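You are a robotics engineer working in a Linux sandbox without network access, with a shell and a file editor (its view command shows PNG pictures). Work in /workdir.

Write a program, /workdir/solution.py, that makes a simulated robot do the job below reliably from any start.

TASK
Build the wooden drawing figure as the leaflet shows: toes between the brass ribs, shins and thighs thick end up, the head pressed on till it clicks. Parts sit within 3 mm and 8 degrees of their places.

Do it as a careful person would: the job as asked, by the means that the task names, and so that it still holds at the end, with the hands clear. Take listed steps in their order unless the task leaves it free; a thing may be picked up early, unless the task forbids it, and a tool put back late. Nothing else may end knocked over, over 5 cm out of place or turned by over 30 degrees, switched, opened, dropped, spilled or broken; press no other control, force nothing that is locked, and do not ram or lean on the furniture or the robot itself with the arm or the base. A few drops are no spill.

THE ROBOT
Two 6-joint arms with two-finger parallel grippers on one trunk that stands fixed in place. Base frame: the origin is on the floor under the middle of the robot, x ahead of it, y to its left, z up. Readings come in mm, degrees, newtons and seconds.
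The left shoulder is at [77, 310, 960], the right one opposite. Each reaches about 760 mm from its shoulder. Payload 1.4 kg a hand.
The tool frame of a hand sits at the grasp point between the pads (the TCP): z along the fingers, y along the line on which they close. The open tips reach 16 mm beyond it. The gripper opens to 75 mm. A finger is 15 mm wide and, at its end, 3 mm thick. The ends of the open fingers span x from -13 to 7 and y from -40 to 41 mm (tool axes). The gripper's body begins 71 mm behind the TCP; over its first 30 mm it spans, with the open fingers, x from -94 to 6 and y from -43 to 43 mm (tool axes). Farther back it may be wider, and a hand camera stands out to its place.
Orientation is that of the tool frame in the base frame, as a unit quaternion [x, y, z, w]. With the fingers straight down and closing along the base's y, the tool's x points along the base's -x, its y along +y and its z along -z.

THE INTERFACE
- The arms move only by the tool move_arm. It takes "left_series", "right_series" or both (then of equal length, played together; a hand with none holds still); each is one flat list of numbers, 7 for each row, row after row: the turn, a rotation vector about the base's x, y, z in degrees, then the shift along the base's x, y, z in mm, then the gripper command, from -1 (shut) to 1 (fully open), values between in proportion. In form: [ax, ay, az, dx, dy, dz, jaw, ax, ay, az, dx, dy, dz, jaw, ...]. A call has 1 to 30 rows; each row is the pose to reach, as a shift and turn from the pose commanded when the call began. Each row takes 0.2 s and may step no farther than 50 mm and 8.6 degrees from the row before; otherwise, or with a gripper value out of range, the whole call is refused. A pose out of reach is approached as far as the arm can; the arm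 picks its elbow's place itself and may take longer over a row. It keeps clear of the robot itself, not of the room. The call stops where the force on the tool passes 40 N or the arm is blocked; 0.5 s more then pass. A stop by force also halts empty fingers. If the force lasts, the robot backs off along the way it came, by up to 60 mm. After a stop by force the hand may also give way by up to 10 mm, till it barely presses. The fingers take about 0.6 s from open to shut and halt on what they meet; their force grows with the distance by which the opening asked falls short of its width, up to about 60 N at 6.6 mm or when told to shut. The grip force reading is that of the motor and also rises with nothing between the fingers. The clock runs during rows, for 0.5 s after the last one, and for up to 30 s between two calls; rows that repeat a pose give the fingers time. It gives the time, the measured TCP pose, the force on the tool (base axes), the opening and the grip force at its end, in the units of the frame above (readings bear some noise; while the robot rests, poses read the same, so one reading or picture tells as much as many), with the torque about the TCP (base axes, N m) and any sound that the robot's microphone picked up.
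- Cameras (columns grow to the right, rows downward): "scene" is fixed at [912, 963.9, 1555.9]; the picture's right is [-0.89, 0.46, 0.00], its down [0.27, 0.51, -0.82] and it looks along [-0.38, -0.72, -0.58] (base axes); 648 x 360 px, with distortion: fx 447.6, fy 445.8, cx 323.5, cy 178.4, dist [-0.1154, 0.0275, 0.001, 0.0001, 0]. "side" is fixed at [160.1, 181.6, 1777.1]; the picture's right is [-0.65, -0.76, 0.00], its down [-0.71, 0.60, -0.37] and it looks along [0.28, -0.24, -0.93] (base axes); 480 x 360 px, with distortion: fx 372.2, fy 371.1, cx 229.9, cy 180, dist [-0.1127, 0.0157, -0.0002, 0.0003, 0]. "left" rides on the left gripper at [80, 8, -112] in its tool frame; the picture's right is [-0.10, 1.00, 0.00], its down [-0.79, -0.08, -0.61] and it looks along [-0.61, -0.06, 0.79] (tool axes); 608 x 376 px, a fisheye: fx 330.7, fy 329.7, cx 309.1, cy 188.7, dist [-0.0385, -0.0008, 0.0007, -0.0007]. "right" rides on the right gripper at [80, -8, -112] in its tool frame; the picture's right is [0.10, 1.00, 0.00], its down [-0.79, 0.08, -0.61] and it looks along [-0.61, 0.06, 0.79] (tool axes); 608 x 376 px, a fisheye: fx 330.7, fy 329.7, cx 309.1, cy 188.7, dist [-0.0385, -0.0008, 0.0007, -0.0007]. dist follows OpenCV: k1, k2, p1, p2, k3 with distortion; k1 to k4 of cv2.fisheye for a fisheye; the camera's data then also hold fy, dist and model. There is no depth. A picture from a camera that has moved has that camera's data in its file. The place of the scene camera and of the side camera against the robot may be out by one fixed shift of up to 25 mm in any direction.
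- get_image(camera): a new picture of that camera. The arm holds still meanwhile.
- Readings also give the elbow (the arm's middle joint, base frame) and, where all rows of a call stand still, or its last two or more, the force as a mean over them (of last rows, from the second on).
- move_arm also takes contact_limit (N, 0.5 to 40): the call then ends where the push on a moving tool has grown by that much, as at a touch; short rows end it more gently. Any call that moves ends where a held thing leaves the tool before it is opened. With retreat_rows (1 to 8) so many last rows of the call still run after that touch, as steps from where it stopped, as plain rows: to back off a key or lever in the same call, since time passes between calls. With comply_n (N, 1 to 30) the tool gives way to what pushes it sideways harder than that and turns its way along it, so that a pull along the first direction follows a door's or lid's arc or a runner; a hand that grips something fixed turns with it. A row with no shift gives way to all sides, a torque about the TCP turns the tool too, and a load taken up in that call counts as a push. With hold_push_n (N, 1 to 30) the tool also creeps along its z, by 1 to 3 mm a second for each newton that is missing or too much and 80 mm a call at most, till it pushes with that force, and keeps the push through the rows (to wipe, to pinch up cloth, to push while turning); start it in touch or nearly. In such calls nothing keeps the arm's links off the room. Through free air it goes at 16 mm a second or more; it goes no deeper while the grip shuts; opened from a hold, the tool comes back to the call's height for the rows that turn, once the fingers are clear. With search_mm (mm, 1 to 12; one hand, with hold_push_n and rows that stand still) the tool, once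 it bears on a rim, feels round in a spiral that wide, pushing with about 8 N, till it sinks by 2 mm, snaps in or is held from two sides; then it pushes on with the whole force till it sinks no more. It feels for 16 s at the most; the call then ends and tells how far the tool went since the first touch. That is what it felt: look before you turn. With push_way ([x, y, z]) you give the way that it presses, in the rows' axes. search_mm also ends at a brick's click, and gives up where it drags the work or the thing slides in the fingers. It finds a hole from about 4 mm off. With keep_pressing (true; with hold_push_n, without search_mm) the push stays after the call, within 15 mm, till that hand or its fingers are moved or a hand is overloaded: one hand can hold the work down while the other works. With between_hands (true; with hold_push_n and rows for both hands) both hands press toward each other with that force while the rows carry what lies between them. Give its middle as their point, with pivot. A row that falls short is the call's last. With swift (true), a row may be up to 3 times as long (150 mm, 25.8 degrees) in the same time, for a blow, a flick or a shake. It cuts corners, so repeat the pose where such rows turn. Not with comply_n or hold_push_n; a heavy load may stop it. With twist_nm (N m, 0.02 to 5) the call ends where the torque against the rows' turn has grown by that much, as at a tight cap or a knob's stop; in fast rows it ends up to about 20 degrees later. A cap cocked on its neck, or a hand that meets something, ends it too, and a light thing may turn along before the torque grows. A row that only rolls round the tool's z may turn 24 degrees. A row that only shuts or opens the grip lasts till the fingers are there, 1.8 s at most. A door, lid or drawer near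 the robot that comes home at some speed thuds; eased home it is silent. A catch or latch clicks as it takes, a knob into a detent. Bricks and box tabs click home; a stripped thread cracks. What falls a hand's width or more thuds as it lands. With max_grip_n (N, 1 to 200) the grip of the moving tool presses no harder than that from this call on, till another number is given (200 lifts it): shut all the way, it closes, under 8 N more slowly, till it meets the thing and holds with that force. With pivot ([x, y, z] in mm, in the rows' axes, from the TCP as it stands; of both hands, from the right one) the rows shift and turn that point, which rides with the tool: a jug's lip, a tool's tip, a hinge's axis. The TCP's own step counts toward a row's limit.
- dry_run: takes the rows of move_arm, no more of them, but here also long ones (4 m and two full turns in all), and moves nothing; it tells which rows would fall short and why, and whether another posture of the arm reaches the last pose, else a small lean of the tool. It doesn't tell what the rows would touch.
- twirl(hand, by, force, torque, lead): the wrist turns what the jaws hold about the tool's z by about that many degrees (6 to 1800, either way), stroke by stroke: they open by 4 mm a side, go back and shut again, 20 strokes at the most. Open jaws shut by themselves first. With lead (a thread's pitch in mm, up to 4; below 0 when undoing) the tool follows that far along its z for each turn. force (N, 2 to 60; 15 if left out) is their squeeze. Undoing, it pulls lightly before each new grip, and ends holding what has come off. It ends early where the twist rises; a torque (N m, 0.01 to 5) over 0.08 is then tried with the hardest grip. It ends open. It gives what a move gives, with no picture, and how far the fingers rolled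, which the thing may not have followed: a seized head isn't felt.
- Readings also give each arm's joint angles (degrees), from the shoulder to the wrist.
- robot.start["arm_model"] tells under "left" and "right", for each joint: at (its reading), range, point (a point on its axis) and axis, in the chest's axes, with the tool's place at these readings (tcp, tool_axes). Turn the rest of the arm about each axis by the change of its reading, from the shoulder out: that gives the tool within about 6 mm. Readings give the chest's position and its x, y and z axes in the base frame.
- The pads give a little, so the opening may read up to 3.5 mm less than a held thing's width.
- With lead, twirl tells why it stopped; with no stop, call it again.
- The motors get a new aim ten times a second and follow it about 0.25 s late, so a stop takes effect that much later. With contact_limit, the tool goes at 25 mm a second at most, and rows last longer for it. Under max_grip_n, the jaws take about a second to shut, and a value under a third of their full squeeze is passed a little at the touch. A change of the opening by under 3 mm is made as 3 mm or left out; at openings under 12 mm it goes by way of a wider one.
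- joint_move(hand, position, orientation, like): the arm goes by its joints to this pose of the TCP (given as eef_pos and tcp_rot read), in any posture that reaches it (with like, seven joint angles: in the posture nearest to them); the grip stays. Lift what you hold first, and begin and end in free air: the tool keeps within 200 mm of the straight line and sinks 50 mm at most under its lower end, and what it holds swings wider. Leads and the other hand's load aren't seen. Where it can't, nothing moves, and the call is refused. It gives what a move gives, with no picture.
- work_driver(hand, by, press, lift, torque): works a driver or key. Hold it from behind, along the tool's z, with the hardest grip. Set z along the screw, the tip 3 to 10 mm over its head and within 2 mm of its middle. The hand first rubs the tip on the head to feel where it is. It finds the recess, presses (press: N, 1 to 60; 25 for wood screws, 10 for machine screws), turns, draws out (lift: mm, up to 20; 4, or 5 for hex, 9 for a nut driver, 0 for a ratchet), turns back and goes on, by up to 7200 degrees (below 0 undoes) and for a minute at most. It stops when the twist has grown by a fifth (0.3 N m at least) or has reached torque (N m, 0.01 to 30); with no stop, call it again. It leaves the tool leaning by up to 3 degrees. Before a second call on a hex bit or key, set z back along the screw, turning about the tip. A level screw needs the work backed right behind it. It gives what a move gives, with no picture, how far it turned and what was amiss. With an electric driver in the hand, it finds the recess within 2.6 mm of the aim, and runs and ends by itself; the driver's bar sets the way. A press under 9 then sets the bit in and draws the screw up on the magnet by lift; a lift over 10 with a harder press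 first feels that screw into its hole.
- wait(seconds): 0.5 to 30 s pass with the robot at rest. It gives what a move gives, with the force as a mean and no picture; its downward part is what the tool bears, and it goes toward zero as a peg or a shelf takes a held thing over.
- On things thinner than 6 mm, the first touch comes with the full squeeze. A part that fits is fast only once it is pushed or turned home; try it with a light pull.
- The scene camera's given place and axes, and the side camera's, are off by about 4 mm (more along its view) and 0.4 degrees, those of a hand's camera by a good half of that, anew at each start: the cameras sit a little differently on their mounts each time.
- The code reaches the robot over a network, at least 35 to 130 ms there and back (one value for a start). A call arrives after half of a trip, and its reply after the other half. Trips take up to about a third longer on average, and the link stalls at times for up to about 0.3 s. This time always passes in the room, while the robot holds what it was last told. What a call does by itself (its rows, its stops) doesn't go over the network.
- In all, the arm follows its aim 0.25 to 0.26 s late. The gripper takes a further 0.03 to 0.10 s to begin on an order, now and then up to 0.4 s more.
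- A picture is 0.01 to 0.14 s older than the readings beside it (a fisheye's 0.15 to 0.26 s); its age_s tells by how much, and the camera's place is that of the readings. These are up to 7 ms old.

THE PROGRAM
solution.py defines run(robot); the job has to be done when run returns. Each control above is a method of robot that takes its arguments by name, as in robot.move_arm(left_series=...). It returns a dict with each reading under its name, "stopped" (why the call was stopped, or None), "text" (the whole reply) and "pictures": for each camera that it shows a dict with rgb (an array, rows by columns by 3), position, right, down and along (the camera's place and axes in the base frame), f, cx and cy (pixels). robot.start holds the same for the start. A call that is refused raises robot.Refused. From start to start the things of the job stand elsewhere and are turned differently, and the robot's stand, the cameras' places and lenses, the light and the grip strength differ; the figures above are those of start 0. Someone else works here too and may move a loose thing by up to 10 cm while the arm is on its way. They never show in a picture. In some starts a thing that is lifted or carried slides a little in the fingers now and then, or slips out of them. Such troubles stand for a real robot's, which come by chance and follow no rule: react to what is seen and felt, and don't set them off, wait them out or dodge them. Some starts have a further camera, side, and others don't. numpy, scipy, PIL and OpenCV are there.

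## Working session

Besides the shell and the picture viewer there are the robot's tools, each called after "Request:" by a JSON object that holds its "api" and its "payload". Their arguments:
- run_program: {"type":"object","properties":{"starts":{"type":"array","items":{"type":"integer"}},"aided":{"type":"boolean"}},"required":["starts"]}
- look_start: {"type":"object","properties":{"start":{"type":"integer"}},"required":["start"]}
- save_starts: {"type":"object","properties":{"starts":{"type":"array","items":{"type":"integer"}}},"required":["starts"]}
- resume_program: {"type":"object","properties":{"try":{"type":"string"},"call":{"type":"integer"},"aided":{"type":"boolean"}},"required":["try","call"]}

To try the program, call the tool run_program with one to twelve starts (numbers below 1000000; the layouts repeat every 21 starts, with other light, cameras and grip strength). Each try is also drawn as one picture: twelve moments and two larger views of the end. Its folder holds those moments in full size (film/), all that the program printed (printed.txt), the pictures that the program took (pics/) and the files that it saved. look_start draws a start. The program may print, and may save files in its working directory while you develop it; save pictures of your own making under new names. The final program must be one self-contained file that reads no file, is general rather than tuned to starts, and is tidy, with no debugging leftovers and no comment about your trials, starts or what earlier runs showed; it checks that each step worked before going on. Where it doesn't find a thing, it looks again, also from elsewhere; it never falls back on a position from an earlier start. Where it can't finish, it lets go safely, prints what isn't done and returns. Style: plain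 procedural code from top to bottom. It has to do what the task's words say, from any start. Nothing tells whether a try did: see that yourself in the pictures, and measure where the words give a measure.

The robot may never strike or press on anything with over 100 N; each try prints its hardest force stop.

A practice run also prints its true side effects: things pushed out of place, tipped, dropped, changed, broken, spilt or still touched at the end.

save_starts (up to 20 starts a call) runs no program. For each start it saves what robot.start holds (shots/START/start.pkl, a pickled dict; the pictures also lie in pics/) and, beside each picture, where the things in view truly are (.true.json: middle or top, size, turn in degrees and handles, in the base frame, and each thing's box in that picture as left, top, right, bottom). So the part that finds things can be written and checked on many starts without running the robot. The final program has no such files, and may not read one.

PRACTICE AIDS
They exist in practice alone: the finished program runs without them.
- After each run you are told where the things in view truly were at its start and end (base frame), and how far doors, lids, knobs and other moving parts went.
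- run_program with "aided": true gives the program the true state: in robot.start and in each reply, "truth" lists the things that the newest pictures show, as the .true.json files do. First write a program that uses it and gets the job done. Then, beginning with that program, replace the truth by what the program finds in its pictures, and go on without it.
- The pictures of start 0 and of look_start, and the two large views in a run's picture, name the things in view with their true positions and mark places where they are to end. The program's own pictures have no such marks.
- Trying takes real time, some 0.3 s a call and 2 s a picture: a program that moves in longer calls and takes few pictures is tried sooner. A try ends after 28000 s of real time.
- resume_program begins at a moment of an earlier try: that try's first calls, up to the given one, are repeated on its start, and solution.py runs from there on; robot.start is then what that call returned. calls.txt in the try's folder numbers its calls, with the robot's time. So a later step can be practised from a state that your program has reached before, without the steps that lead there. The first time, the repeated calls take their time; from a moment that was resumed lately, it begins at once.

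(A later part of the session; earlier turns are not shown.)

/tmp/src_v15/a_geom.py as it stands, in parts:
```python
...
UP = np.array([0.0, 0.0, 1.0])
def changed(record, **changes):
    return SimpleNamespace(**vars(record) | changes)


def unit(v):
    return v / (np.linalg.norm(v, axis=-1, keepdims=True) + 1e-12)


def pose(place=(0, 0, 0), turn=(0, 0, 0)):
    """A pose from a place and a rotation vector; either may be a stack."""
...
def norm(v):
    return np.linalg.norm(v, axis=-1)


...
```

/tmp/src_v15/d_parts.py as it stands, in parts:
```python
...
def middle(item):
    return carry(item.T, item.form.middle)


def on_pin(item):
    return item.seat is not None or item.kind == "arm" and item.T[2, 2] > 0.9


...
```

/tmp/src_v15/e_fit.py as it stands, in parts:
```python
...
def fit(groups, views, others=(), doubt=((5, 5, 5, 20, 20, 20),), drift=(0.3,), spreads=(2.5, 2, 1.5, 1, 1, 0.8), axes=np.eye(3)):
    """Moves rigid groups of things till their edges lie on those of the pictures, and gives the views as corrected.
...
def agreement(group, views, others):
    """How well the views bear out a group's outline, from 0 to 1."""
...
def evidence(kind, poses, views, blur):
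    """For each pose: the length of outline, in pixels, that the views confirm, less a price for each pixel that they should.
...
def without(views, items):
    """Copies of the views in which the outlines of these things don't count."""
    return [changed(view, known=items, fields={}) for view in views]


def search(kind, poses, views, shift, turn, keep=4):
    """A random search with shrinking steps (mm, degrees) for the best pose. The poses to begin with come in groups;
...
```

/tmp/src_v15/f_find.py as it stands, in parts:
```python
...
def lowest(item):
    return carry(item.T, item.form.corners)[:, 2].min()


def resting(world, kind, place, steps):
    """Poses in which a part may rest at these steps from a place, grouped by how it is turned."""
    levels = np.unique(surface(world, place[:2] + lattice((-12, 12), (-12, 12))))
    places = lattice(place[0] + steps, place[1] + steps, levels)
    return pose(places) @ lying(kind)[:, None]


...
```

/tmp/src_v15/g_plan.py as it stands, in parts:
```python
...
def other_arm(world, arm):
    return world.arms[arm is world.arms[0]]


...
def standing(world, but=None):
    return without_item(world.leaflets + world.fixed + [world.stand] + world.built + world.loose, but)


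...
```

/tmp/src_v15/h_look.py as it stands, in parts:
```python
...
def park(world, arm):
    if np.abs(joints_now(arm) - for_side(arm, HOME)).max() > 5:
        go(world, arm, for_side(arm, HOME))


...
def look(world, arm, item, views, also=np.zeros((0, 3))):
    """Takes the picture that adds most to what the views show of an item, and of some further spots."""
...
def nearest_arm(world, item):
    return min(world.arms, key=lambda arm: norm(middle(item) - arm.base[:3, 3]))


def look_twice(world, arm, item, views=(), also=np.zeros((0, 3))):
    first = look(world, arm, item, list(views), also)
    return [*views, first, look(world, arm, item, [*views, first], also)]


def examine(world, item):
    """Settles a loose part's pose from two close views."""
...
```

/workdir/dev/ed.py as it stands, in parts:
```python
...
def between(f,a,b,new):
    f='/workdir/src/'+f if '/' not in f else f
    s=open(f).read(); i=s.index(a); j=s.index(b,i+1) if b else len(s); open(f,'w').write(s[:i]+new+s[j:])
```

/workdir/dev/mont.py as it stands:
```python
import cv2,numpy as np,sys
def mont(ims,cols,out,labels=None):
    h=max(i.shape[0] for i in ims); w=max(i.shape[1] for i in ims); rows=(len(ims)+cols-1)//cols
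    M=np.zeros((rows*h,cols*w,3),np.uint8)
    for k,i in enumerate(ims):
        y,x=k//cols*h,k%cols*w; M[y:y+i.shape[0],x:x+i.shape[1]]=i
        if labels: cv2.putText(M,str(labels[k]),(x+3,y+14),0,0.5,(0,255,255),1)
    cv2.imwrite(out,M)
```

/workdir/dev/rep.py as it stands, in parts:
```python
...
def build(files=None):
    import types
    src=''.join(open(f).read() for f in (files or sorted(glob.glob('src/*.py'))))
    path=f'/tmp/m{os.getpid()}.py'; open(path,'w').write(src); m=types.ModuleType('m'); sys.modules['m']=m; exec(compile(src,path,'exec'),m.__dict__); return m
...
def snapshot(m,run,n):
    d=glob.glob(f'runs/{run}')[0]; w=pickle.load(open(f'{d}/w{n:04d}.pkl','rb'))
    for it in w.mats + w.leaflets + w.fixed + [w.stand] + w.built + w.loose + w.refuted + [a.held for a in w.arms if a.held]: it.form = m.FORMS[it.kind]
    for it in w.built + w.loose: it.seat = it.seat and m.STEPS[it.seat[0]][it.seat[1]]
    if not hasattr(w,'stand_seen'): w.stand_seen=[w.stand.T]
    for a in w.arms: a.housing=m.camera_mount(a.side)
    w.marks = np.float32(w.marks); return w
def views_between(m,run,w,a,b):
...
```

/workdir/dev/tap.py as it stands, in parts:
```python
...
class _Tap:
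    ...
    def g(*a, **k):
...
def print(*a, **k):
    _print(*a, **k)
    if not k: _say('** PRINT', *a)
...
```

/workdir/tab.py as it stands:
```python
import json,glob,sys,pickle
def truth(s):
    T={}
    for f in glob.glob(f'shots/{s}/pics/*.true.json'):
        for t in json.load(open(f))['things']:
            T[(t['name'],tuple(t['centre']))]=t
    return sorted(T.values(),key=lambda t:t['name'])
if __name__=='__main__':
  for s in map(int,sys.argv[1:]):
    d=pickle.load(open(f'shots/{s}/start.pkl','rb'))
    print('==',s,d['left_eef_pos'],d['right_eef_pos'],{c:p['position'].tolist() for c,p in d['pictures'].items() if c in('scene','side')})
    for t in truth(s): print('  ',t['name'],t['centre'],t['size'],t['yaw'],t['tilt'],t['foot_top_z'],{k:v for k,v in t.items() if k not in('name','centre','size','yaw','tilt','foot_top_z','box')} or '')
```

Request:
{"api": "run_program", "payload": {"starts": [103,108,101,106,110]}}

```text
start 103: the program ran to its end; ended at 2935 s after 1303 calls; force stops 0; side effects: none; picture: runs/048_start103/film.png
truly, at the start (base frame, mm): figure stand middle [475.0, 68.0, 817.0], turned -22.0 degrees; wooden foot middle [480.0, 206.0, 747.0], turned -164.0 degrees; wooden foot middle [367.0, 225.0, 738.0], turned -149.0 degrees; wooden shin middle [460.0, 285.0, 759.0], turned -90.0 degrees; wooden shin middle [543.0, 393.0, 759.0], turned -151.0 degrees; small joint ball middle [724.0, 96.0, 736.0], turned -57.0 degrees; small joint ball middle [417.0, 477.0, 736.0], turned -64.0 degrees; wooden thigh middle [621.0, 274.0, 766.0], turned 179.0 degrees; wooden thigh middle [448.0, 349.0, 766.0], turned 8.0 degrees; small joint ball middle [479.0, 477.0, 736.0], turned 51.0 degrees; small joint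 ball middle [586.0, 368.0, 745.0], turned 38.0 degrees; wooden pelvis middle [660.0, 136.0, 781.0], turned -83.0 degrees; large waist ball middle [583.0, -347.0, 738.0], turned -76.0 degrees; wooden chest middle [401.0, -241.0, 759.0], turned -51.0 degrees; wooden arm middle [590.0, -233.0, 811.0], turned -90.0 degrees; wooden arm middle [590.0, -178.0, 811.0], turned 90.0 degrees
truly, at the end (base frame, mm): figure stand middle [475.0, 68.0, 817.0], turned -22.0 degrees; wooden foot middle [487.0, 50.0, 756.0], turned -24.0 degrees; wooden foot middle [453.0, 63.0, 756.0], turned -24.0 degrees; wooden shin middle [459.0, 76.0, 784.0], turned -145.0 degrees; wooden shin middle [493.0, 61.0, 784.0], turned 24.0 degrees; small joint ball middle [491.0, 62.0, 878.0], turned -77.0 degrees; small joint ball middle [492.0, 62.0, 811.0], turned -115.0 degrees; wooden thigh middle [492.0, 62.0, 845.0], turned 157.0 degrees; wooden thigh middle [459.0, 75.0, 845.0], turned -72.0 degrees; small joint ball middle [458.0, 75.0, 878.0], turned 10.0 degrees; small joint ball middle [458.0, 75.0, 811.0], turned 26.0 degrees; wooden pelvis middle [475.0, 69.0, 935.0], turned -22.0 degrees; large waist ball middle [475.0, 70.0, 920.0], turned -30.0 degrees; wooden chest middle [474.0, 69.0, 957.0], turned -23.0 degrees; wooden arm middle [519.0, 50.0, 916.0], turned -21.0 degrees; wooden arm middle [430.0, 88.0, 916.0], turned 157.0 degrees
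Setback: the hand met something beside the ball
Setback: the arm binds in this grip
Setback: no grip gets a head to its place
Setback: no grip gets a head to its place
Setback: no grip gets a head to its place
Setback: the hand met something beside the head
The figure is built.

start 108: the program ran to its end; ended at 2879 s after 1207 calls; force stops 0; side effects: none; picture: runs/048_start108/film.png
truly, at the start (base frame, mm): figure stand middle [486.0, -14.0, 817.0], turned -21.0 degrees; wooden foot middle [423.0, 196.0, 747.0], turned 28.0 degrees; wooden foot middle [495.0, 380.0, 738.0], turned -157.0 degrees; wooden shin middle [360.0, 185.0, 759.0], turned -90.0 degrees; wooden shin middle [430.0, 305.0, 759.0], turned -90.0 degrees; small joint ball middle [295.0, -51.0, 736.0], turned 19.0 degrees; small joint ball middle [312.0, 26.0, 736.0], turned 39.0 degrees; wooden thigh middle [500.0, 185.0, 766.0], turned -90.0 degrees; wooden thigh middle [346.0, 260.0, 766.0], turned 41.0 degrees; small joint ball middle [572.0, 130.0, 736.0], turned 111.0 degrees; small joint ball middle [280.0, 191.0, 736.0], turned -16.0 degrees; wooden pelvis middle [381.0, -256.0, 790.0], turned 10.0 degrees; large waist ball middle [414.0, -355.0, 747.0], turned -140.0 degrees; wooden chest middle [335.0, -324.0, 768.0], turned -33.0 degrees; wooden arm middle [484.0, -355.0, 811.0], turned -103.0 degrees; wooden arm middle [497.0, -302.0, 811.0], turned 77.0 degrees
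truly, at the end (base frame, mm): figure stand middle [486.0, -14.0, 817.0], turned -21.0 degrees; wooden foot middle [465.0, -21.0, 756.0], turned -21.0 degrees; wooden foot middle [498.0, -33.0, 756.0], turned -22.0 degrees; wooden shin middle [469.0, -8.0, 784.0], turned -100.0 degrees; wooden shin middle [504.0, -21.0, 784.0], turned -61.0 degrees; small joint ball middle [503.0, -21.0, 878.0], turned -51.0 degrees; small joint ball middle [504.0, -21.0, 811.0], turned 21.0 degrees; wooden thigh middle [469.0, -8.0, 845.0], turned -146.0 degrees; wooden thigh middle [503.0, -21.0, 845.0], turned -43.0 degrees; small joint ball middle [469.0, -8.0, 811.0], turned 99.0 degrees; small joint ball middle [469.0, -7.0, 878.0], turned -46.0 degrees; wooden pelvis middle [487.0, -14.0, 935.0], turned 159.0 degrees; large waist ball middle [487.0, -15.0, 920.0], turned -20.0 degrees; wooden chest middle [487.0, -15.0, 957.0], turned -20.0 degrees; wooden arm middle [442.0, 2.0, 916.0], turned 160.0 degrees; wooden arm middle [532.0, -31.0, 916.0], turned -20.0 degrees
The figure is built.

start 101: the program ran to its end; ended at 2754 s after 1211 calls; force stops 0; side effects: none; picture: runs/048_start101/film.png
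truly, at the start (base frame, mm): figure stand middle [462.0, 15.0, 817.0], turned 109.0 degrees; wooden foot middle [330.0, -94.0, 738.0], turned -95.0 degrees; wooden foot middle [551.0, 442.0, 738.0], turned -110.0 degrees; wooden shin middle [420.0, 234.0, 759.0], turned -92.0 degrees; wooden shin middle [498.0, 326.0, 759.0], turned 167.0 degrees; small joint ball middle [537.0, 155.0, 745.0], turned -4.0 degrees; small joint ball middle [598.0, 291.0, 745.0], turned -138.0 degrees; wooden thigh middle [553.0, 243.0, 766.0], turned -124.0 degrees; wooden thigh middle [422.0, 294.0, 766.0], turned -92.0 degrees; small joint ball middle [314.0, 166.0, 736.0], turned 163.0 degrees; small joint ball middle [468.0, 436.0, 736.0], turned -100.0 degrees; wooden pelvis middle [428.0, -432.0, 781.0], turned -180.0 degrees; large waist ball middle [343.0, 72.0, 738.0], turned -79.0 degrees; wooden chest middle [390.0, -328.0, 768.0], turned -89.0 degrees; wooden arm middle [545.0, -283.0, 811.0], turned -92.0 degrees; wooden arm middle [547.0, -228.0, 811.0], turned 88.0 degrees
truly, at the end (base frame, mm): figure stand middle [462.0, 15.0, 817.0], turned 109.0 degrees; wooden foot middle [480.0, 3.0, 756.0], turned 111.0 degrees; wooden foot middle [469.0, 37.0, 756.0], turned 109.0 degrees; wooden shin middle [456.0, 32.0, 784.0], turned -167.0 degrees; wooden shin middle [467.0, -2.0, 784.0], turned -131.0 degrees; wooden thigh middle [468.0, -3.0, 845.0], turned 144.0 degrees; wooden thigh middle [456.0, 32.0, 845.0], turned 172.0 degrees; small joint ball middle [468.0, -2.0, 811.0], turned 166.0 degrees; wooden pelvis middle [462.0, 15.0, 935.0], turned -71.0 degrees; large waist ball middle [462.0, 14.0, 920.0], turned -26.0 degrees; wooden chest middle [462.0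, 14.0, 957.0], turned -72.0 degrees; wooden arm middle [478.0, -32.0, 916.0], turned -72.0 degrees; wooden arm middle [447.0, 60.0, 916.0], turned 108.0 degrees; wooden head middle [462.0, 15.0, 1005.0], turned -76.0 degrees; leg parts board middle [490.0, 262.0, 740.0], turned -92.0 degrees
Setback: the waist isn't where it was
The figure is built.

start 106: the program ran to its end; ended at 2551 s after 1103 calls; force stops 0; side effects: none; picture: runs/048_start106/film.png
truly, at the start (base frame, mm): figure stand middle [495.0, 15.0, 817.0], turned -167.0 degrees; wooden foot middle [549.0, 304.0, 743.0], turned 155.0 degrees; wooden foot middle [480.0, 445.0, 738.0], turned 67.0 degrees; wooden shin middle [373.0, 252.0, 759.0], turned -145.0 degrees; wooden shin middle [430.0, 352.0, 759.0], turned -90.0 degrees; small joint ball middle [336.0, 108.0, 736.0], turned 77.0 degrees; small joint ball middle [554.0, 239.0, 739.0], turned 85.0 degrees; wooden thigh middle [500.0, 232.0, 766.0], turned -90.0 degrees; wooden thigh middle [360.0, 292.0, 766.0], turned -90.0 degrees; small joint ball middle [354.0, 32.0, 736.0], turned 119.0 degrees; small joint ball middle [291.0, 216.0, 736.0], turned 42.0 degrees; wooden pelvis middle [367.0, -442.0, 781.0], turned 148.0 degrees; large waist ball middle [551.0, -305.0, 742.0], turned -100.0 degrees; wooden chest middle [289.0, -323.0, 759.0], turned -119.0 degrees; wooden arm middle [490.0, -283.0, 811.0], turned -90.0 degrees; wooden arm middle [490.0, -228.0, 811.0], turned 90.0 degrees
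truly, at the end (base frame, mm): figure stand middle [494.0, 15.0, 817.0], turned -167.0 degrees; wooden foot middle [474.0, 24.0, 756.0], turned -169.0 degrees; wooden foot middle [509.0, 32.0, 756.0], turned -167.0 degrees; wooden shin middle [511.0, 19.0, 784.0], turned 83.0 degrees; wooden shin middle [477.0, 11.0, 784.0], turned -77.0 degrees; small joint ball middle [477.0, 10.0, 878.0], turned 144.0 degrees; small joint ball middle [512.0, 19.0, 878.0], turned 143.0 degrees; wooden thigh middle [512.0, 19.0, 845.0], turned -37.0 degrees; wooden thigh middle [477.0, 10.0, 845.0], turned 179.0 degrees; small joint ball middle [512.0, 19.0, 811.0], turned 41.0 degrees; small joint ball middle [477.0, 11.0, 811.0], turned 130.0 degrees; wooden pelvis middle [494.0, 15.0, 935.0], turned -167.0 degrees; large waist ball middle [493.0, 16.0, 920.0], turned 18.0 degrees; wooden chest middle [495.0, 16.0, 957.0], turned -168.0 degrees; wooden arm middle [448.0, 5.0, 916.0], turned -168.0 degrees; wooden arm middle [542.0, 26.0, 916.0], turned 12.0 degrees
The figure is built.

start 110: the program ran to its end; ended at 2520 s after 1057 calls; force stops 0; side effects: none; picture: runs/048_start110/film.png
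truly, at the start (base frame, mm): figure stand middle [449.0, -69.0, 817.0], turned -87.0 degrees; wooden foot middle [350.0, 44.0, 738.0], turned -57.0 degrees; wooden foot middle [330.0, -33.0, 738.0], turned 12.0 degrees; wooden shin middle [419.0, 150.0, 759.0], turned -91.0 degrees; wooden shin middle [492.0, 268.0, 759.0], turned -91.0 degrees; small joint ball middle [335.0, -102.0, 736.0], turned -149.0 degrees; small joint ball middle [568.0, 216.0, 745.0], turned 140.0 degrees; wooden thigh middle [571.0, 141.0, 766.0], turned 92.0 degrees; wooden thigh middle [420.0, 210.0, 766.0], turned -91.0 degrees; small joint ball middle [474.0, 362.0, 736.0], turned -114.0 degrees; small joint ball middle [564.0, 68.0, 745.0], turned -27.0 degrees; wooden pelvis middle [607.0, -193.0, 781.0], turned -95.0 degrees; large waist ball middle [319.0, -318.0, 738.0], turned -152.0 degrees; wooden chest middle [404.0, -245.0, 768.0], turned -70.0 degrees; wooden arm middle [540.0, -383.0, 811.0], turned -90.0 degrees; wooden arm middle [540.0, -328.0, 811.0], turned 90.0 degrees
truly, at the end (base frame, mm): figure stand middle [449.0, -69.0, 817.0], turned -87.0 degrees; wooden foot middle [437.0, -88.0, 756.0], turned -87.0 degrees; wooden foot middle [434.0, -52.0, 756.0], turned -85.0 degrees; wooden shin middle [450.0, -87.0, 784.0], turned -145.0 degrees; wooden shin middle [448.0, -50.0, 784.0], turned -97.0 degrees; small joint ball middle [449.0, -87.0, 878.0], turned -85.0 degrees; small joint ball middle [449.0, -87.0, 811.0], turned -148.0 degrees; wooden thigh middle [450.0, -87.0, 845.0], turned 44.0 degrees; wooden thigh middle [448.0, -51.0, 845.0], turned -177.0 degrees; small joint ball middle [448.0, -51.0, 878.0], turned -160.0 degrees; small joint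 ball middle [447.0, -51.0, 811.0], turned -40.0 degrees; wooden pelvis middle [449.0, -68.0, 935.0], turned -86.0 degrees; large waist ball middle [449.0, -68.0, 920.0], turned -53.0 degrees; wooden chest middle [449.0, -69.0, 957.0], turned -87.0 degrees; wooden arm middle [451.0, -117.0, 916.0], turned -87.0 degrees; wooden arm middle [446.0, -21.0, 916.0], turned 93.0 degrees
The figure is built.
```

```bash
cd /workdir; python3 - <<'E'
import cv2,glob,numpy as np
ims=[]
for s in (103,108,101,106,110):
    fs=sorted(glob.glob(f'runs/048_start{s}/film/*')); print([f.split('/')[-1] for f in fs][-4:])
E
grep -nE "PRINT|!!|TAPERR" runs/048_start103/trace.txt | cut -c1-200; grep -nE "head" runs/048_start103/trace.txt | cut -c1-200
```

```text
['08_1417s.png', '09_1936s.png', '10_2386s.png', '11_2935s.png']
['08_1416s.png', '09_1950s.png', '10_2405s.png', '11_2879s.png']
['08_1485s.png', '09_1847s.png', '10_2273s.png', '11_2754s.png']
['08_1277s.png', '09_1759s.png', '10_2167s.png', '11_2551s.png']
['08_1313s.png', '09_1714s.png', '10_2108s.png', '11_2520s.png']
34: 133    !! None heard: thud
373: 716 ** PRINT Setback: the hand met something beside the ball
515: 972 ** PRINT Setback: the arm binds in this grip
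596:1109 ** PRINT Setback: no grip gets a head to its place
599:1113 ** PRINT Setback: no grip gets a head to its place
602:1115 ** PRINT Setback: no grip gets a head to its place
618:1217 ** PRINT Setback: the hand met something beside the head
647:1269    !! stopped in row 14 (right hand): the arm was blocked; the commanded pose is now the measured one heard: snap / stopped in row 14 (right hand): the arm was blocked; the commanded pose is 
663:1304 ** PRINT The figure is built.
8:  89   STOCK 28 [474.9  74.3 723.1] -23 [('arm', 592, -165, 0), ('arm', 592, -233, 0), ('ball', 585, 375, 13), ('ball', 416, 483, 10), ('ball', 477, 484, 7), ('ball', 722, 102, 7), ('chest', 403, -2
406: 781   examine head conf 0.41 [629.3  -5.2 726.9] tilt 77.7 hd 0.5 [37, 43]
595:1109 == advance head 1
596:1109 ** PRINT Setback: no grip gets a head to its place
598:1113 == advance head 1
599:1113 ** PRINT Setback: no grip gets a head to its place
601:1115 == advance head 1
602:1115 ** PRINT Setback: no grip gets a head to its place
606:1196   STOCK 25 [476.4  75.2 723.7] -22 [('head', 632, -22, 19)]
607:1196 == advance head 1
608:1203   examine head conf 0.59 [637.8 -38.5 737.9] tilt 89.7 hd -152.8 [57, 58]
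609:1203  take head left pitch 54>-36 w 26.8 stop 0 cost 7.4 seat [ 469.4   71.3 1007.2]
610:1210   reach_for head conf 0.62 [637.8 -38.5 736.2] tilt 89.7 hd -153.3 [62]
618:1217 ** PRINT Setback: the hand met something beside the head
621:1222 == advance head 1
622:1229   examine head conf 0.59 [636.7 -38.4 738.2] tilt 90.1 hd -154.5 [55, 60]
623:1229  take head right pitch 30>96 w 26.8 stop 0 cost 6.4 seat [461.6  73.2 999. ]
624:1233   reach_for head conf 0.58 [636.4 -38.9 736.9] tilt 90.1 hd -155.1 [58]
636:1254   fit_hold head conf 0.64 [475.6  78.5 990.4] tilt 2.3 hd 129.9 [56, 63, 72]
637:1254   fit_hold head conf 0.66 [475.5  78.4 990.4] tilt 2.1 hd 125.3 [61, 63, 71]
643:1267   fit_hold head conf 0.53 [474.4  75.3 985.2] tilt 1.6 hd 129.3 [41, 64, 56]
644:1267   fit_hold head conf 0.55 [473.6  74.8 985.9] tilt 2.2 hd 131.6 [47, 61, 53]
650:1281   find_seated head conf 0.62 [474.1  75.4 980.6] tilt 1.9 hd -20.7 [60, 61]
651:1281   seated head h 0.0 twist 1.1 base -0.2 crooked 0.00 facing -21.8
652:1281   SEAT head
```

View /workdir/runs/048_start103/film.png

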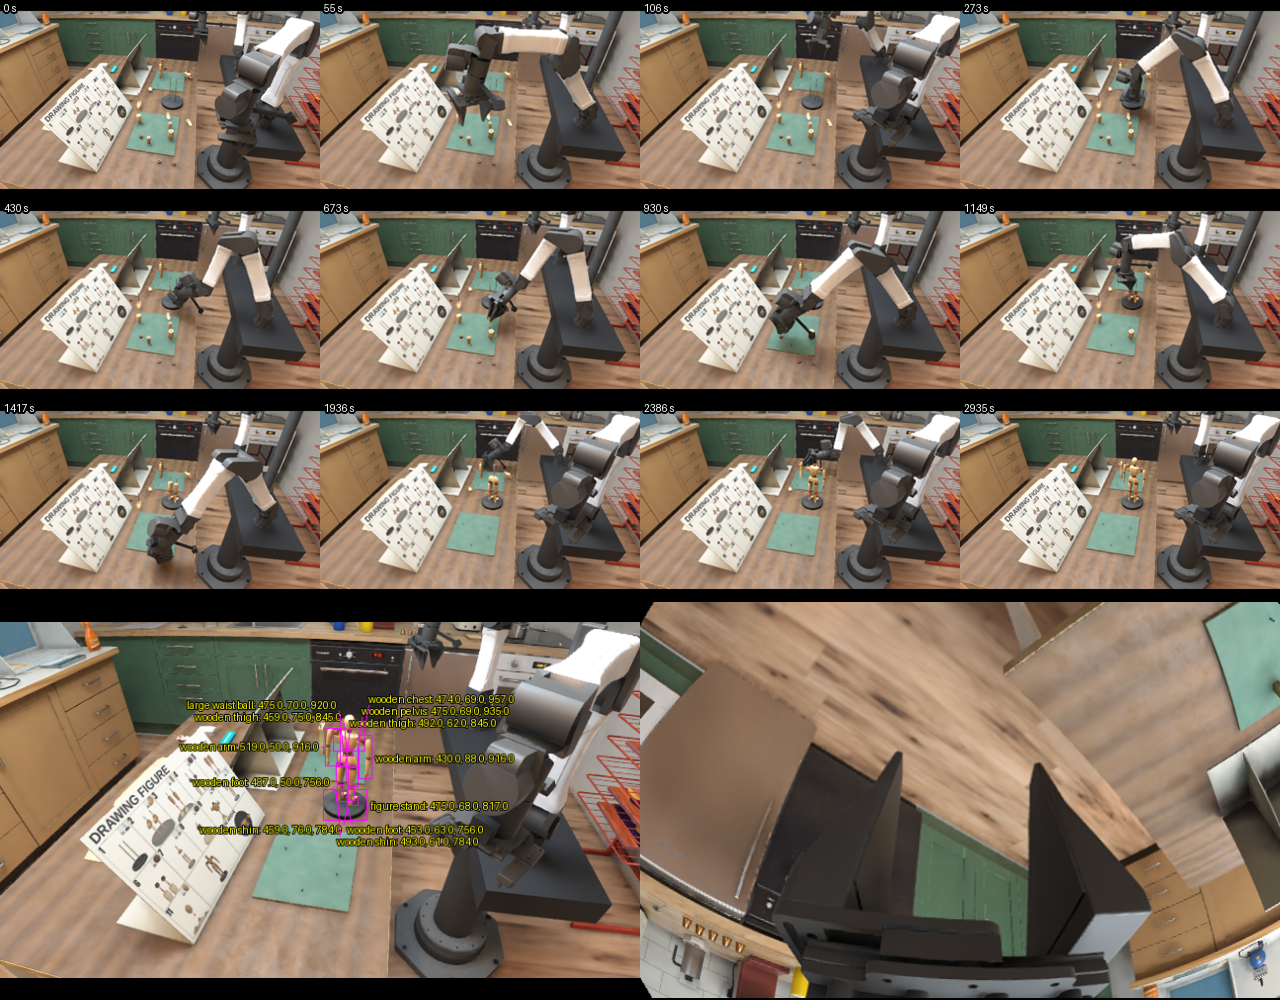

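```bash
cd /workdir; sed -n '345,410p;606,625p' runs/048_start103/trace.txt | cut -c1-210; sed -n 8p runs/048_start103/trace.txt
```

```text
 674   seated ball h 0.4 twist -8.2 base 0.0 crooked 0.00 facing -21.9
 674   SEAT ball
 674 == advance ball 1
 680   examine ball conf 0.52 [723.9 103.1 722.1] tilt 4.8 hd 14.0 [52, 48]
 687   examine pelvis conf 0.63 [660.2 144.1 722.6] tilt 0.1 hd 98.5 [69, 55]
 687  take pelvis left pitch 60>60 w 4.8 stop 0 cost 0.9 REST [513.9 335.  787.4]
 691   reach_for pelvis conf 0.62 [660.4 144.  722.3] tilt 0.0 hd 98.1 [62]
 692    glide to z 791.2 miss [-1.5 -1.  -0.5]
 693    glide to z 787.2 miss [-0.1 -0.8  0.9]
 694    glide to z 783.2 miss [ 0.1  0.4 -2.2]
 695    glide to z 778.2 miss [ 2.  -0.5  3. ]
 696    glide to z 791.2 miss [ 1.2 -0.6  3.7]
 697    glide to z 787.2 miss [-1.5  0.5 -2.4]
 698    glide to z 783.2 miss [-0.4 -0.6 -1.2]
 699    glide to z 778.2 miss [ 0.2 -1.   0.2]
 701    glide to z 818.2 miss [-2.1 -0.4 -3.6]
 701   width 3.9
 701  set_down left [513.9 335.  787.4]
 703    glide to z 797.4 miss [-2.3  0.6 -2.8]
 704    glide to z 786.4 miss [0.9 0.1 1.5]
 706    glide to z 827.4 miss [0.2 0.2 0.2]
 706 == advance ball 1
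 706  take ball left pitch 53>54 w 18 stop 4 cost 6.6 seat [484.8  74.1 879.5]
 712   reach_for ball conf 0.59 [723.9 103.3 721.9] tilt 0.0 hd 13.9 [59]
 713    glide to z 749.2 miss [ 2.8 -1.7  5.1]
 714    glide to z 745.2 miss [ 0.8 -0.4  0.3]
 715    glide to z 741.2 miss [1.  0.6 0.3]
 716    glide to z 736.2 miss [2.4 0.3 5.6]
 716 ** PRINT Setback: the hand met something beside the ball
 716 == recover
 718    glide to z 776.2 miss [1.9 0.1 1.5]
 721 == advance ball 1
 727   examine ball conf 0.52 [724.2 104.4 722.2] tilt 3.1 hd 14.0 [49, 52]
 727  take ball left pitch 53>53 w 18 stop 4 cost 7.3 seat [484.9  74.1 879.6]
 731   reach_for ball conf 0.60 [724.5 104.  722. ] tilt 0.0 hd 14.1 [60]
 732    glide to z 750.2 miss [ 1.9 -0.8  4.4]
 733    glide to z 746.2 miss [ 0.4 -0.7 -2.9]
 734    glide to z 742.2 miss [ 0.4 -0.4  1.8]
 735    glide to z 737.2 miss [ 0.7 -0.3 -0.2]
 737    glide to z 777.2 miss [-2.3  0.4 -2. ]
 737   width 17.0
 737  thread ball left pitch 53 stop 4
 748   fit_figure stand conf 0.52 [476.   76.4 724.7] tilt 0.8 hd -22.1 [50, 48, 56]
 748   fit_hold ball conf 0.60 [492.9  69.9 914.9] tilt 0.7 hd -11.2 [51, 52, 58]
 748   fit_hold ball conf 0.61 [493.1  69.1 914.9] tilt 2.5 hd -8.7 [55, 54, 57]
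 748   in hand [0.1 0.5 0.1] [ 4.  -1.4  2.5] off [ 2.4  1.5 15.7] [-0.6 -0.3 -0. ]
 749    glide to z 925.1 miss [ 1.9 -0.4  0.5]
 750    glide to z 921.1 miss [0.1 0.6 1. ]
 751    glide to z 917.1 miss [-0.1  0.3  0.2]
 752    glide to z 910.6 miss [0.3 0.2 1.5]
 753    glide to z 904.6 miss [-0.6  0.7 -2.4]
 763   fit_figure stand conf 0.59 [474.7  74.6 724.1] tilt 0.3 hd -20.8 [56, 56, 66]
 763   fit_hold ball conf 0.53 [490.7  68.2 886.6] tilt 0.5 hd -17.8 [54, 46, 32]
 763   in hand [-0.5 -0.2  1. ] [ 5.5 -0.7  3.7] off [ -0.4  -1.3 -12.1] [-0.5 -0.1  0. ]
 764    glide to z 884.3 miss [ 0.4 -1.1  1.1]
 766    glide to z 928.6 miss [-0.4  0.4 -1.2]
 773   fit_figure stand conf 0.55 [475.6  75.2 723.9] tilt 0.1 hd -21.3 [56, 53]
 773   find_seated ball conf 0.60 [492.   69.  864.7] tilt 3.4 hd -33.3 [62, 53]
 773   seated ball h -0.0 twist -11.4 base 0.6 crooked 0.00 facing -21.8
 773   SEAT ball
 773 == advance pelvis 1
 781   examine head conf 0.41 [629.3  -5.2 726.9] tilt 77.7 hd 0.5 [37, 43]
 787   examine waist conf 0.59 [ 584.1 -340.3  723.9] tilt 2.9 hd -6.5 [53, 63]
 793   examine chest conf 0.58 [ 401.  -234.9  724.6] tilt 0.2 hd 129.5 [50, 63]
 800   examine pelvis conf 0.67 [517.6 336.7 732.2] tilt 0.1 hd 125.0 [68, 64]
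 800  take pelvis left pitch 48>48 w 29.4 stop 0 cost 0.7 seat [468.3  77.9 896.2]
1196   STOCK 25 [476.4  75.2 723.7] -22 [('head', 632, -22, 19)]
1196 == advance head 1
1203   examine head conf 0.59 [637.8 -38.5 737.9] tilt 89.7 hd -152.8 [57, 58]
1203  take head left pitch 54>-36 w 26.8 stop 0 cost 7.4 seat [ 469.4   71.3 1007.2]
1210   reach_for head conf 0.62 [637.8 -38.5 736.2] tilt 89.7 hd -153.3 [62]
1211    glide to z 755.2 miss [ 6.4 -2.8 11.9]
1212    glide to z 751.2 miss [ 1.8 -0.2 -3.8]
1213    glide to z 747.2 miss [ 1.6 -0.1 -0.1]
1214    glide to z 755.2 miss [ 3.7 -2.2  6. ]
1215    glide to z 751.2 miss [ 6.1 -3.  14.2]
1216    glide to z 747.2 miss [-0.7 -0.5 -2.6]
1217    glide to z 742.2 miss [ 4.4 -2.7  8.1]
1217 ** PRINT Setback: the hand met something beside the head
1217 == recover
1219    glide to z 782.2 miss [ 5.2 -2.4 23.7]
1222 == advance head 1
1229   examine head conf 0.59 [636.7 -38.4 738.2] tilt 90.1 hd -154.5 [55, 60]
1229  take head right pitch 30>96 w 26.8 stop 0 cost 6.4 seat [461.6  73.2 999. ]
1233   reach_for head conf 0.58 [636.4 -38.9 736.9] tilt 90.1 hd -155.1 [58]
1234    glide to z 760.4 miss [-0.8  0.  -0.7]
  89   STOCK 28 [474.9  74.3 723.1] -23 [('arm', 592, -165, 0), ('arm', 592, -233, 0), ('ball', 585, 375, 13), ('ball', 416, 483, 10), ('ball', 477, 484, 7), ('ball', 722, 102, 7), ('chest', 403, -236, 44), ('foot', 367, 229, 29), ('foot', 480, 211, 22), ('head', 632, -22, 21), ('pelvis', 660, 143, 52), ('shin', 459, 291, 28), ('shin', 541, 400, 25), ('thigh', 447, 356, 40), ('thigh', 620, 281, 26), ('waist', 586, -341, 20)]
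```

```bash
cd /workdir; python3 - <<'E'
import cv2,numpy as np,glob
fs=['runs/048_start103/v0781_examine_head.jpg','runs/048_start103/v1203_examine_head.jpg']
ims=[cv2.imread(f) for f in fs]; print([i.shape for i in ims])
cv2.imwrite('/tmp/a.png',np.hstack(ims))
E
ls runs/048_start103/w07*; for r in 108 101 106 110; do grep -E "PRINT|!!|TAPERR|examine head" runs/048_start$r/trace.txt | cut -c1-130; echo; done
```

```text
[(200, 400, 3), (200, 400, 3)]
runs/048_start103/w0705.pkl
runs/048_start103/w0720.pkl
runs/048_start103/w0765.pkl
runs/048_start103/w0772.pkl
 142    !! None heard: thud
 815   examine head conf 0.61 [ 495.3 -195.7  751.6] tilt 88.3 hd 124.7 [62, 57]
 845   examine head conf 0.68 [ 296.3 -109.8  741.8] tilt 88.0 hd -163.9 [64, 71]
1182    !! stopped in row 14 (right hand): the arm was blocked; the commanded pose is now the measured one heard: snap / stopped i
1208 ** PRINT The figure is built.

 215    !! None heard: thud
 738   examine head conf 0.67 [ 562.1 -192.1  747.2] tilt 88.5 hd -173.1 [59, 71]
 745 ** PRINT Setback: the waist isn't where it was
 843   examine head conf 0.71 [ 562.  -191.9  747.3] tilt 88.3 hd -173.3 [68, 70]
1183    !! stopped in row 14 (right hand): the arm was blocked; the commanded pose is now the measured one heard: snap / stopped i
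1212 ** PRINT The figure is built.

 690   examine head conf 0.61 [569.  -75.8 734.1] tilt 87.9 hd -142.2 [60, 60]
 714   examine head conf 0.61 [330.2 -88.  735.4] tilt 88.8 hd 179.8 [59, 61]
1075    !! stopped in row 14 (right hand): the arm was blocked; the commanded pose is now the measured one heard: snap / stopped i
1104 ** PRINT The figure is built.

 203    !! None heard: thud
 696   examine head conf 0.74 [ 544.7 -225.3  737. ] tilt 0.5 hd -1.2 [80, 65]
1029    !! stopped in row 14 (right hand): the arm was blocked; the commanded pose is now the measured one heard: snap / stopped i
1058 ** PRINT The figure is built.
```

View /tmp/a.png

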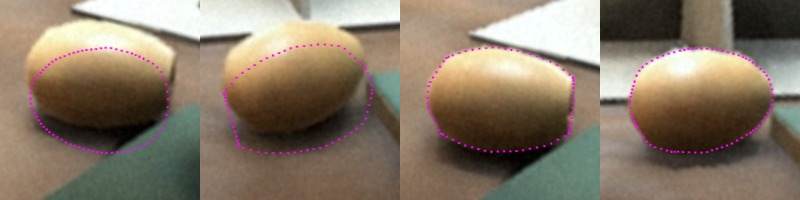

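```bash
cd /workdir; cat > dev/ex103.py <<'E'
import sys; sys.path[:0]=['dev']
from rep import *
m=build(); globals().update({k:v for k,v in vars(m).items() if not k.startswith('__')})
w=snapshot(m,'048_start103',772); V=views_between(m,'048_start103',w,774,781); print(len(V))
it=[i for i in w.loose if i.kind=='head'][0]; print(middle(it),it.T[:3,2],lowest(it)-w.table)
m.park=lambda *a:None; m.look_twice=lambda *a,**k:V
f0=m.fit; W=without(V,w.mats+standing(w,it))
def fit2(g,*a,**k):
    i=g[0][0]; print('search',middle(i),i.T[:3,2],round(lowest(i)-w.table,1),evidence('head',i.T[None],W,.8))
    r=f0(g,*a,**k); print(' fit',middle(i),i.T[:3,2],round(lowest(i)-w.table,1),agreement(g[0],r,standing(w))); return r
m.fit=fit2
m.examine(w,it)
T=pose((637.8,-38.5,737.9))@pose(turn=np.cross(UP,unit(np.array([-7.8,16.2,0])))*90)
it.T=search('head',T[None],W,1.5,6); fit2([[it]],V,standing(w),doubt=(3,3,3,10,10,10),drift=.7)
for v in V: print(v.T[:3,3],unit(v.T[:3,3]-middle(it)))
E
python3 dev/ex103.py
```

```text
2
[632.19 -22.26 737.57] [-0.53  0.83  0.18] 2.163526868451868
search [628.91 -19.94 737.46] [-0.45  0.89  0.05] 2.0 [91.95]
 fit [628.11 -20.2  737.82] [-0.45  0.89  0.01] 2.2 0.5742159549160216
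search [628.74 -20.04 737.54] [-0.45  0.89  0.05] 2.0 [90.4]
 fit [628.17 -20.19 737.81] [-0.45  0.89  0.01] 2.2 0.574581977083292
search [628.66 -19.89 737.51] [-0.41  0.91 -0.01] 1.9 [101.36]
 fit [628.12 -20.22 737.87] [-0.45  0.89  0.01] 2.4 0.5772262234582758
[ 504.36 -118.75  804.36] [-0.72 -0.57  0.39]
[473.08  12.   803.77] [-0.9   0.19  0.38]
```

```bash
cd /workdir; sed -n 1,112p dev/tap.py | cut -c1-220 | grep -n "agreement\|def \|conf" ; grep -c "examine" runs/048_start*/trace.txt
```

```text
7:    def __init__(s, r):
9:    def slim(s, r):
11:    def __getattr__(s, name):
12:        def call(**k):
24:def _say(*a): print('%4d' % len(TAP.log), *a, file=_OUT, flush=True)
25:def _crop(v, items, others, X, half, size=200):
33:def _wrap(name, after=None, before=None):
35:    def g(*a, **k):
47:def _pitch(T): return np.degrees(np.arccos(np.clip(-T[2, 2], -1, 1))) * (1 if T[2, 0] < 0 else -1)
48:_agreement = agreement
49:def _conf(r, group, views, others):
54:    _say(f'  {who} {item.kind} conf {r:.2f}', item.T[:3, 3], 'tilt %.1f hd %.1f' % (angle(item.T[:3, 2], UP), heading_of(item.T)), [round(100 * _agreement(group, [v], others)) for v in views])
60:def _slim(world):
70:def _adv(world, seats, *a):
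72:_wrap('agreement', _conf)
75:def _case(world, item, seat, views):
82:def _si(world, p): world._old = p.item.in_hand
93:def print(*a, **k):
98:def run(robot):
105:def _load(robot, path):
runs/048_start101/trace.txt:19
runs/048_start103/trace.txt:22
runs/048_start106/trace.txt:19
runs/048_start108/trace.txt:18
runs/048_start110/trace.txt:16
```

```bash
cd /workdir; cat > dev/ex103b.py <<'E'
import sys; sys.path[:0]=['dev']
from rep import *
m=build(); globals().update({k:v for k,v in vars(m).items() if not k.startswith('__')})
w=snapshot(m,'048_start103',772); V0=views_between(m,'048_start103',w,774,781)
it=[i for i in w.loose if i.kind=='head'][0]; T0=it.T.copy()
m.park=lambda *a:None
f0=m.fit; d=np.random.default_rng(1)
def fit2(g,*a,**k):
    i=g[0][0]; W=without(a[0],w.mats+standing(w,it)); e=evidence('head',i.T[None],W,.8)
    r=f0(g,*a,**k); print('   ',e.round(),middle(i),i.T[:3,2],round(lowest(i)-w.table,1),round(agreement(g[0],r,standing(w)),2)); return r
m.fit=fit2
for k in range(10):
    V=[changed(v,T=pose(d.normal(0,.7,3))@v.T,fields={}) for v in V0]
    m.look_twice=lambda *a,**k:V
    it.T=T0; print(k); m.examine(w,it)
E
python3 dev/ex103b.py
```

```text
0
    [88.] [628.06 -19.68 737.96] [-0.44  0.9   0.  ] 2.3 0.57
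    [88.] [628.  -19.7 738. ] [-0.44  0.9   0.  ] 2.4 0.57
1
    [86.] [627.77 -20.   738.25] [-0.46  0.89  0.01] 2.7 0.57
    [91.] [627.72 -20.01 738.29] [-0.46  0.89  0.02] 2.7 0.57
2
    [86.] [628.01 -20.11 737.57] [-0.46  0.89  0.02] 2.0 0.58
    [85.] [627.99 -20.12 737.58] [-0.46  0.89  0.02] 2.0 0.58
3
    [80.] [628.99 -20.35 730.59] [ 0.07 -0.98  0.2 ] -5.1 0.41
    [79.] [629.16 -20.3  730.5 ] [ 0.05 -0.98  0.21] -5.2 0.41
4
    [78.] [626.29 -22.72 733.29] [ 0.77 -0.64  0.05] -2.0 0.37
    [81.] [626.44 -22.64 733.33] [ 0.78 -0.62  0.05] -2.1 0.36
5
    [85.] [631.22 -20.89 730.11] [ 0.05 -0.98  0.21] -5.6 0.42
    [84.] [630.97 -20.85 730.28] [ 0.07 -0.98  0.2 ] -5.4 0.41
6
    [89.] [627.98 -21.07 737.63] [-0.46  0.89  0.01] 2.0 0.57
    [89.] [628.   -21.07 737.62] [-0.45  0.89  0.01] 2.0 0.57
7
    [88.] [628.48 -20.35 737.45] [-0.45  0.89  0.01] 1.8 0.57
    [87.] [628.39 -20.37 737.48] [-0.45  0.89  0.01] 1.9 0.57
8
    [86.] [628.73 -20.47 730.35] [ 0.03 -0.98  0.17] -5.2 0.41
    [85.] [628.7  -20.5  730.33] [-0.01 -0.98  0.2 ] -5.3 0.42
9
    [84.] [628.69 -21.92 730.87] [ 0.03 -0.98  0.19] -4.7 0.41
    [82.] [628.98 -21.78 730.67] [ 0.01 -0.98  0.18] -4.9 0.41
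```

```bash
cd /workdir; cat runs/04[2-8]*/trace.txt | grep -E "  examine " | awk '{k=$3; c=$5; b=int(c*20)/20; n[k" "b]++} END{for(x in n) print x, n[x]}' | sort | awk '{if($1!=p){printf "\n%s:",$1;p=$1}; printf " %s=%s",$2,$3}'; echo; grep -E "  examine \w+ conf 0\.(3[5-9]|4[0-6])" runs/04[2-8]*/trace.txt | cut -c1-150
```

```text
arm: 0.2=4 0.25=6 0.3=4 0.35=2 0.4=4 0.45=7 0.5=29 0.55=57 0.6=6
ball: 0.05=1 0.15=1 0.35=2 0.45=5 0.5=28 0.55=40 0.6=29 0.65=12 0.7=1
chest: 0.5=4 0.55=19 0.6=5
foot: 0.15=1 0.35=1 0.5=1 0.55=20 0.6=27 0.65=22 0.7=14
head: 0.05=1 0.1=2 0.2=1 0.3=1 0.4=1 0.5=2 0.55=7 0.6=12 0.65=15 0.7=4 0.75=3
pelvis: 0.55=6 0.6=16 0.65=8
shin: 0.6=2 0.65=12 0.7=41 0.75=6
thigh: 0.55=1 0.6=6 0.65=14 0.7=29 0.75=6
waist: 0.15=1 0.5=2 0.55=9 0.6=6 0.65=8 0.7=5
runs/045_start63/trace.txt: 718   examine ball conf 0.45 [607.3 199.9 731. ] tilt 104.2 hd -86.8 [53, 33]
runs/045_start70/trace.txt: 451   examine ball conf 0.37 [407.4  37.3 725.6] tilt 88.9 hd -97.8 [43, 29]
runs/045_start72/trace.txt:1440   examine arm conf 0.42 [402.6  64.4 742.6] tilt 82.5 hd -164.2 [44, 41]
runs/045_start72/trace.txt:1570   examine arm conf 0.42 [339.5  -7.  732.4] tilt 93.7 hd -121.2 [55, 30]
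runs/045_start72/trace.txt:1592   examine arm conf 0.42 [342.5  -8.5 731.5] tilt 87.3 hd -119.6 [54, 32]
runs/045_start72/trace.txt:1792   examine arm conf 0.44 [408.4  65.9 742.5] tilt 95.7 hd -167.9 [51, 36]
runs/045_start72/trace.txt:2140   examine arm conf 0.36 [351.4 149.1 739.3] tilt 85.3 hd -137.0 [23, 48]
runs/045_start72/trace.txt:2423   examine arm conf 0.38 [406.1  64.2 737.6] tilt 96.0 hd -163.2 [31, 45]
runs/045_start73/trace.txt: 671   examine ball conf 0.39 [591.2 301.5 722. ] tilt 2.5 hd 30.4 [47, 28]
runs/045_start77/trace.txt: 151   examine foot conf 0.35 [603.6 122.2 718.3] tilt 9.6 hd 3.1 [35, 34]
runs/047_start83/trace.txt: 535   examine ball conf 0.45 [344.3  69.9 723.4] tilt 4.3 hd -2.9 [30, 55]
runs/048_start103/trace.txt: 781   examine head conf 0.41 [629.3  -5.2 726.9] tilt 77.7 hd 0.5 [37, 43]
```

```bash
cd /workdir; python3 - <<'E'
import sys; sys.path[:0]=['dev']
from ed import *
between('h_look.py','def examine(world, item):','''        world.loose, world.refuted, item.views =''','''def examine(world, item):
    """Settles a loose part's pose from two close views, or from more where those leave a doubt."""
    arm = nearest_arm(world, item)
    park(world, other_arm(world, arm))
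    views, doubtful = look_twice(world, arm, item), False
    for _ in range(3):
        if doubtful:
            views.append(look(world, arm, item, views))
        expected = middle(item)
        poses = item.T[None] if on_pin(item) else np.insert(resting(world, item.kind, expected, np.arange(-3, 4, 3)), 0, item.T, 0)
        item.T = search(item.kind, poses, without(views, world.mats + standing(world, item)), 1.5, 6, keep=8)
        item.views = fit([[item]], views, standing(world), doubt=(3, 3, 3, 10, 10, 10), drift=0.7)
        doubtful = (seen := agreement([item], item.views, standing(world))) < 0.46
        if not doubtful and norm(middle(item) - expected) < 3:
            break
    if seen < 0.35:
''')
E
sed -n '/^def examine/,/^def fit_figure/p' src/h_look.py; sed -n 1,30p src/a_geom.py; grep -nE "#" src/*.py | grep -v -- "------" | cut -c1-190; grep -nE "print\(|open\(|start[0-9 ]|trial|debug" src/*.py | cut -c1-160
```

```text
def examine(world, item):
    """Settles a loose part's pose from two close views, or from more where those leave a doubt."""
    arm = nearest_arm(world, item)
    park(world, other_arm(world, arm))
    views, doubtful = look_twice(world, arm, item), False
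    for _ in range(3):
        if doubtful:
            views.append(look(world, arm, item, views))
        expected = middle(item)
        poses = item.T[None] if on_pin(item) else np.insert(resting(world, item.kind, expected, np.arange(-3, 4, 3)), 0, item.T, 0)
        item.T = search(item.kind, poses, without(views, world.mats + standing(world, item)), 1.5, 6, keep=8)
        item.views = fit([[item]], views, standing(world), doubt=(3, 3, 3, 10, 10, 10), drift=0.7)
        doubtful = (seen := agreement([item], item.views, standing(world))) < 0.46
        if not doubtful and norm(middle(item) - expected) < 3:
            break
    if seen < 0.35:
        world.loose, world.refuted, item.views = without_item(world.loose, item), world.refuted + [item], None
        raise Lost(f"the {item.kind} isn't where it was")
    if item.kind in ("ball", "waist") and item.T[2, 2] < 0:
        item.T = item.T @ turned_about(item.form.middle, OVER)
    if angle(item.T[:3, 2], UP) < (15 if item.kind in ROUND else 2.5):
        item.T = levelled(item.T, middle(item))
    if -4 < (gap := lowest(item) - surface(world, middle(item))) < 3:
        item.T = raised(item.T, -gap)


def fit_figure(world, seat, views, drift):
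from contextlib import suppress
from functools import cache
from itertools import islice, product
from types import SimpleNamespace

import cv2
import numpy as np
from scipy import ndimage, sparse
from scipy.spatial import ConvexHull
from scipy.spatial.transform import Rotation


# ---------------------------------------------------------------- poses (4 x 4, mm and degrees)

UP = np.array([0.0, 0.0, 1.0])


def changed(record, **changes):
    return SimpleNamespace(**vars(record) | changes)


def unit(v):
    return v / (np.linalg.norm(v, axis=-1, keepdims=True) + 1e-12)


def pose(place=(0, 0, 0), turn=(0, 0, 0)):
    """A pose from a place and a rotation vector; either may be a stack."""
    place, turn = np.broadcast_arrays(np.array(place, float), np.array(turn, float))
    T = np.zeros(place.shape[:-1] + (4, 4))
    T[..., :3, :3] = Rotation.from_rotvec(turn.reshape(-1, 3), degrees=True).as_matrix().reshape(T[..., :3, :3].shape)
src/b_arm.py:8:FRICTION = np.array([0.17, 0.38, 0.58, 0.78, 0.45, 0.35])  # degrees by which a joint trails its aim
src/b_arm.py:9:DRAG = np.array([0, 0.055, 0, 0, 0, 0])  # what each N m of load adds to that, either way
src/b_arm.py:10:SAG = np.array([0, -0.02, 0, 0, 0, 0])  # and one way
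src/b_arm.py:11:PLAY = np.array([0.12, 0, 0, 0, 0.08, 0.04])  # degrees of backlash that the motors don't read
src/b_arm.py:12:NEAR_ENOUGH = np.array([0.07, 0.05, 0.08, 0.1, 0.2, 0.5])  # degrees of error for which a joint isn't moved
src/b_arm.py:13:FLEX = np.array([0, 0.04, 0.03, 0.39, 0.75, 0])  # degrees for each N m of load that the motors don't read
src/b_arm.py:14:GIVE = np.degrees(1 / np.array([80, 80, 80, 10, 10, 10]))  # degrees for each N m by which the motors give way
src/c_survey.py:13:CAMERA = shape([box((-12, 12), (-12, 12), (-23, 1)),  # in its own frame
src/d_parts.py:41:HANG = spin("y", 4)  # how an arm leans on a pin
src/d_parts.py:43:RACKS = ("holder", "half rack", "rack")  # with no, one and two arms on it
src/d_parts.py:65:HOVER, RISE, SLACK = 14, 40, 12  # mm: above a rod's tip, above a hold, and between the open fingers and a part
src/g_plan.py:116:         + grips_at((0, 0, 6.4), [0], 18, 2, pitches=np.arange(45, 60, 0.5)),  # far off, few slants keep the camera off the table
src/g_plan.py:293:# for each kind: the spot to push at, and a second one for small twists; along which of its axes; and how far past the goal
src/i_work.py:172:LEEWAY = {"foot": (4.5, 3.2), "pelvis": (7, 4), "chest": (3, 8), "arm": (7, 8)}  # degrees of twist and of tilt
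src/g_plan.py:307:        touch, start = [(gaps(hand_solids(hands, 1), [part], 5.0) < gap).argmax() for part, gap in ((goal, 0), (item, 3.5))]
src/g_plan.py:311:        if 0 < start < touch and at_tips and may_hold(world, arm, item, end[None], 1)[0]:
src/h_look.py:190:    masked, base_pose, trials = without(views, standing(world)), base.T, []
src/h_look.py:196:        trials.append((agreement([item], fitted, others) - 0.03 * len(trials), item.T, base.T))
src/h_look.py:197:    seen, item.T, base.T = max(trials, key=lambda trial: trial[0])
src/i_work.py:406:            print("Setback:", trouble)
src/i_work.py:408:        print("Not done: nothing is built, as the things on the table aren't found.")
src/i_work.py:417:            print("Setback:", trouble)
src/i_work.py:425:        print("The hands aren't clear:", trouble)
src/i_work.py:428:    print("Not done: " + ", ".join(missing) + " not in place." if missing else "The figure is built.")
```

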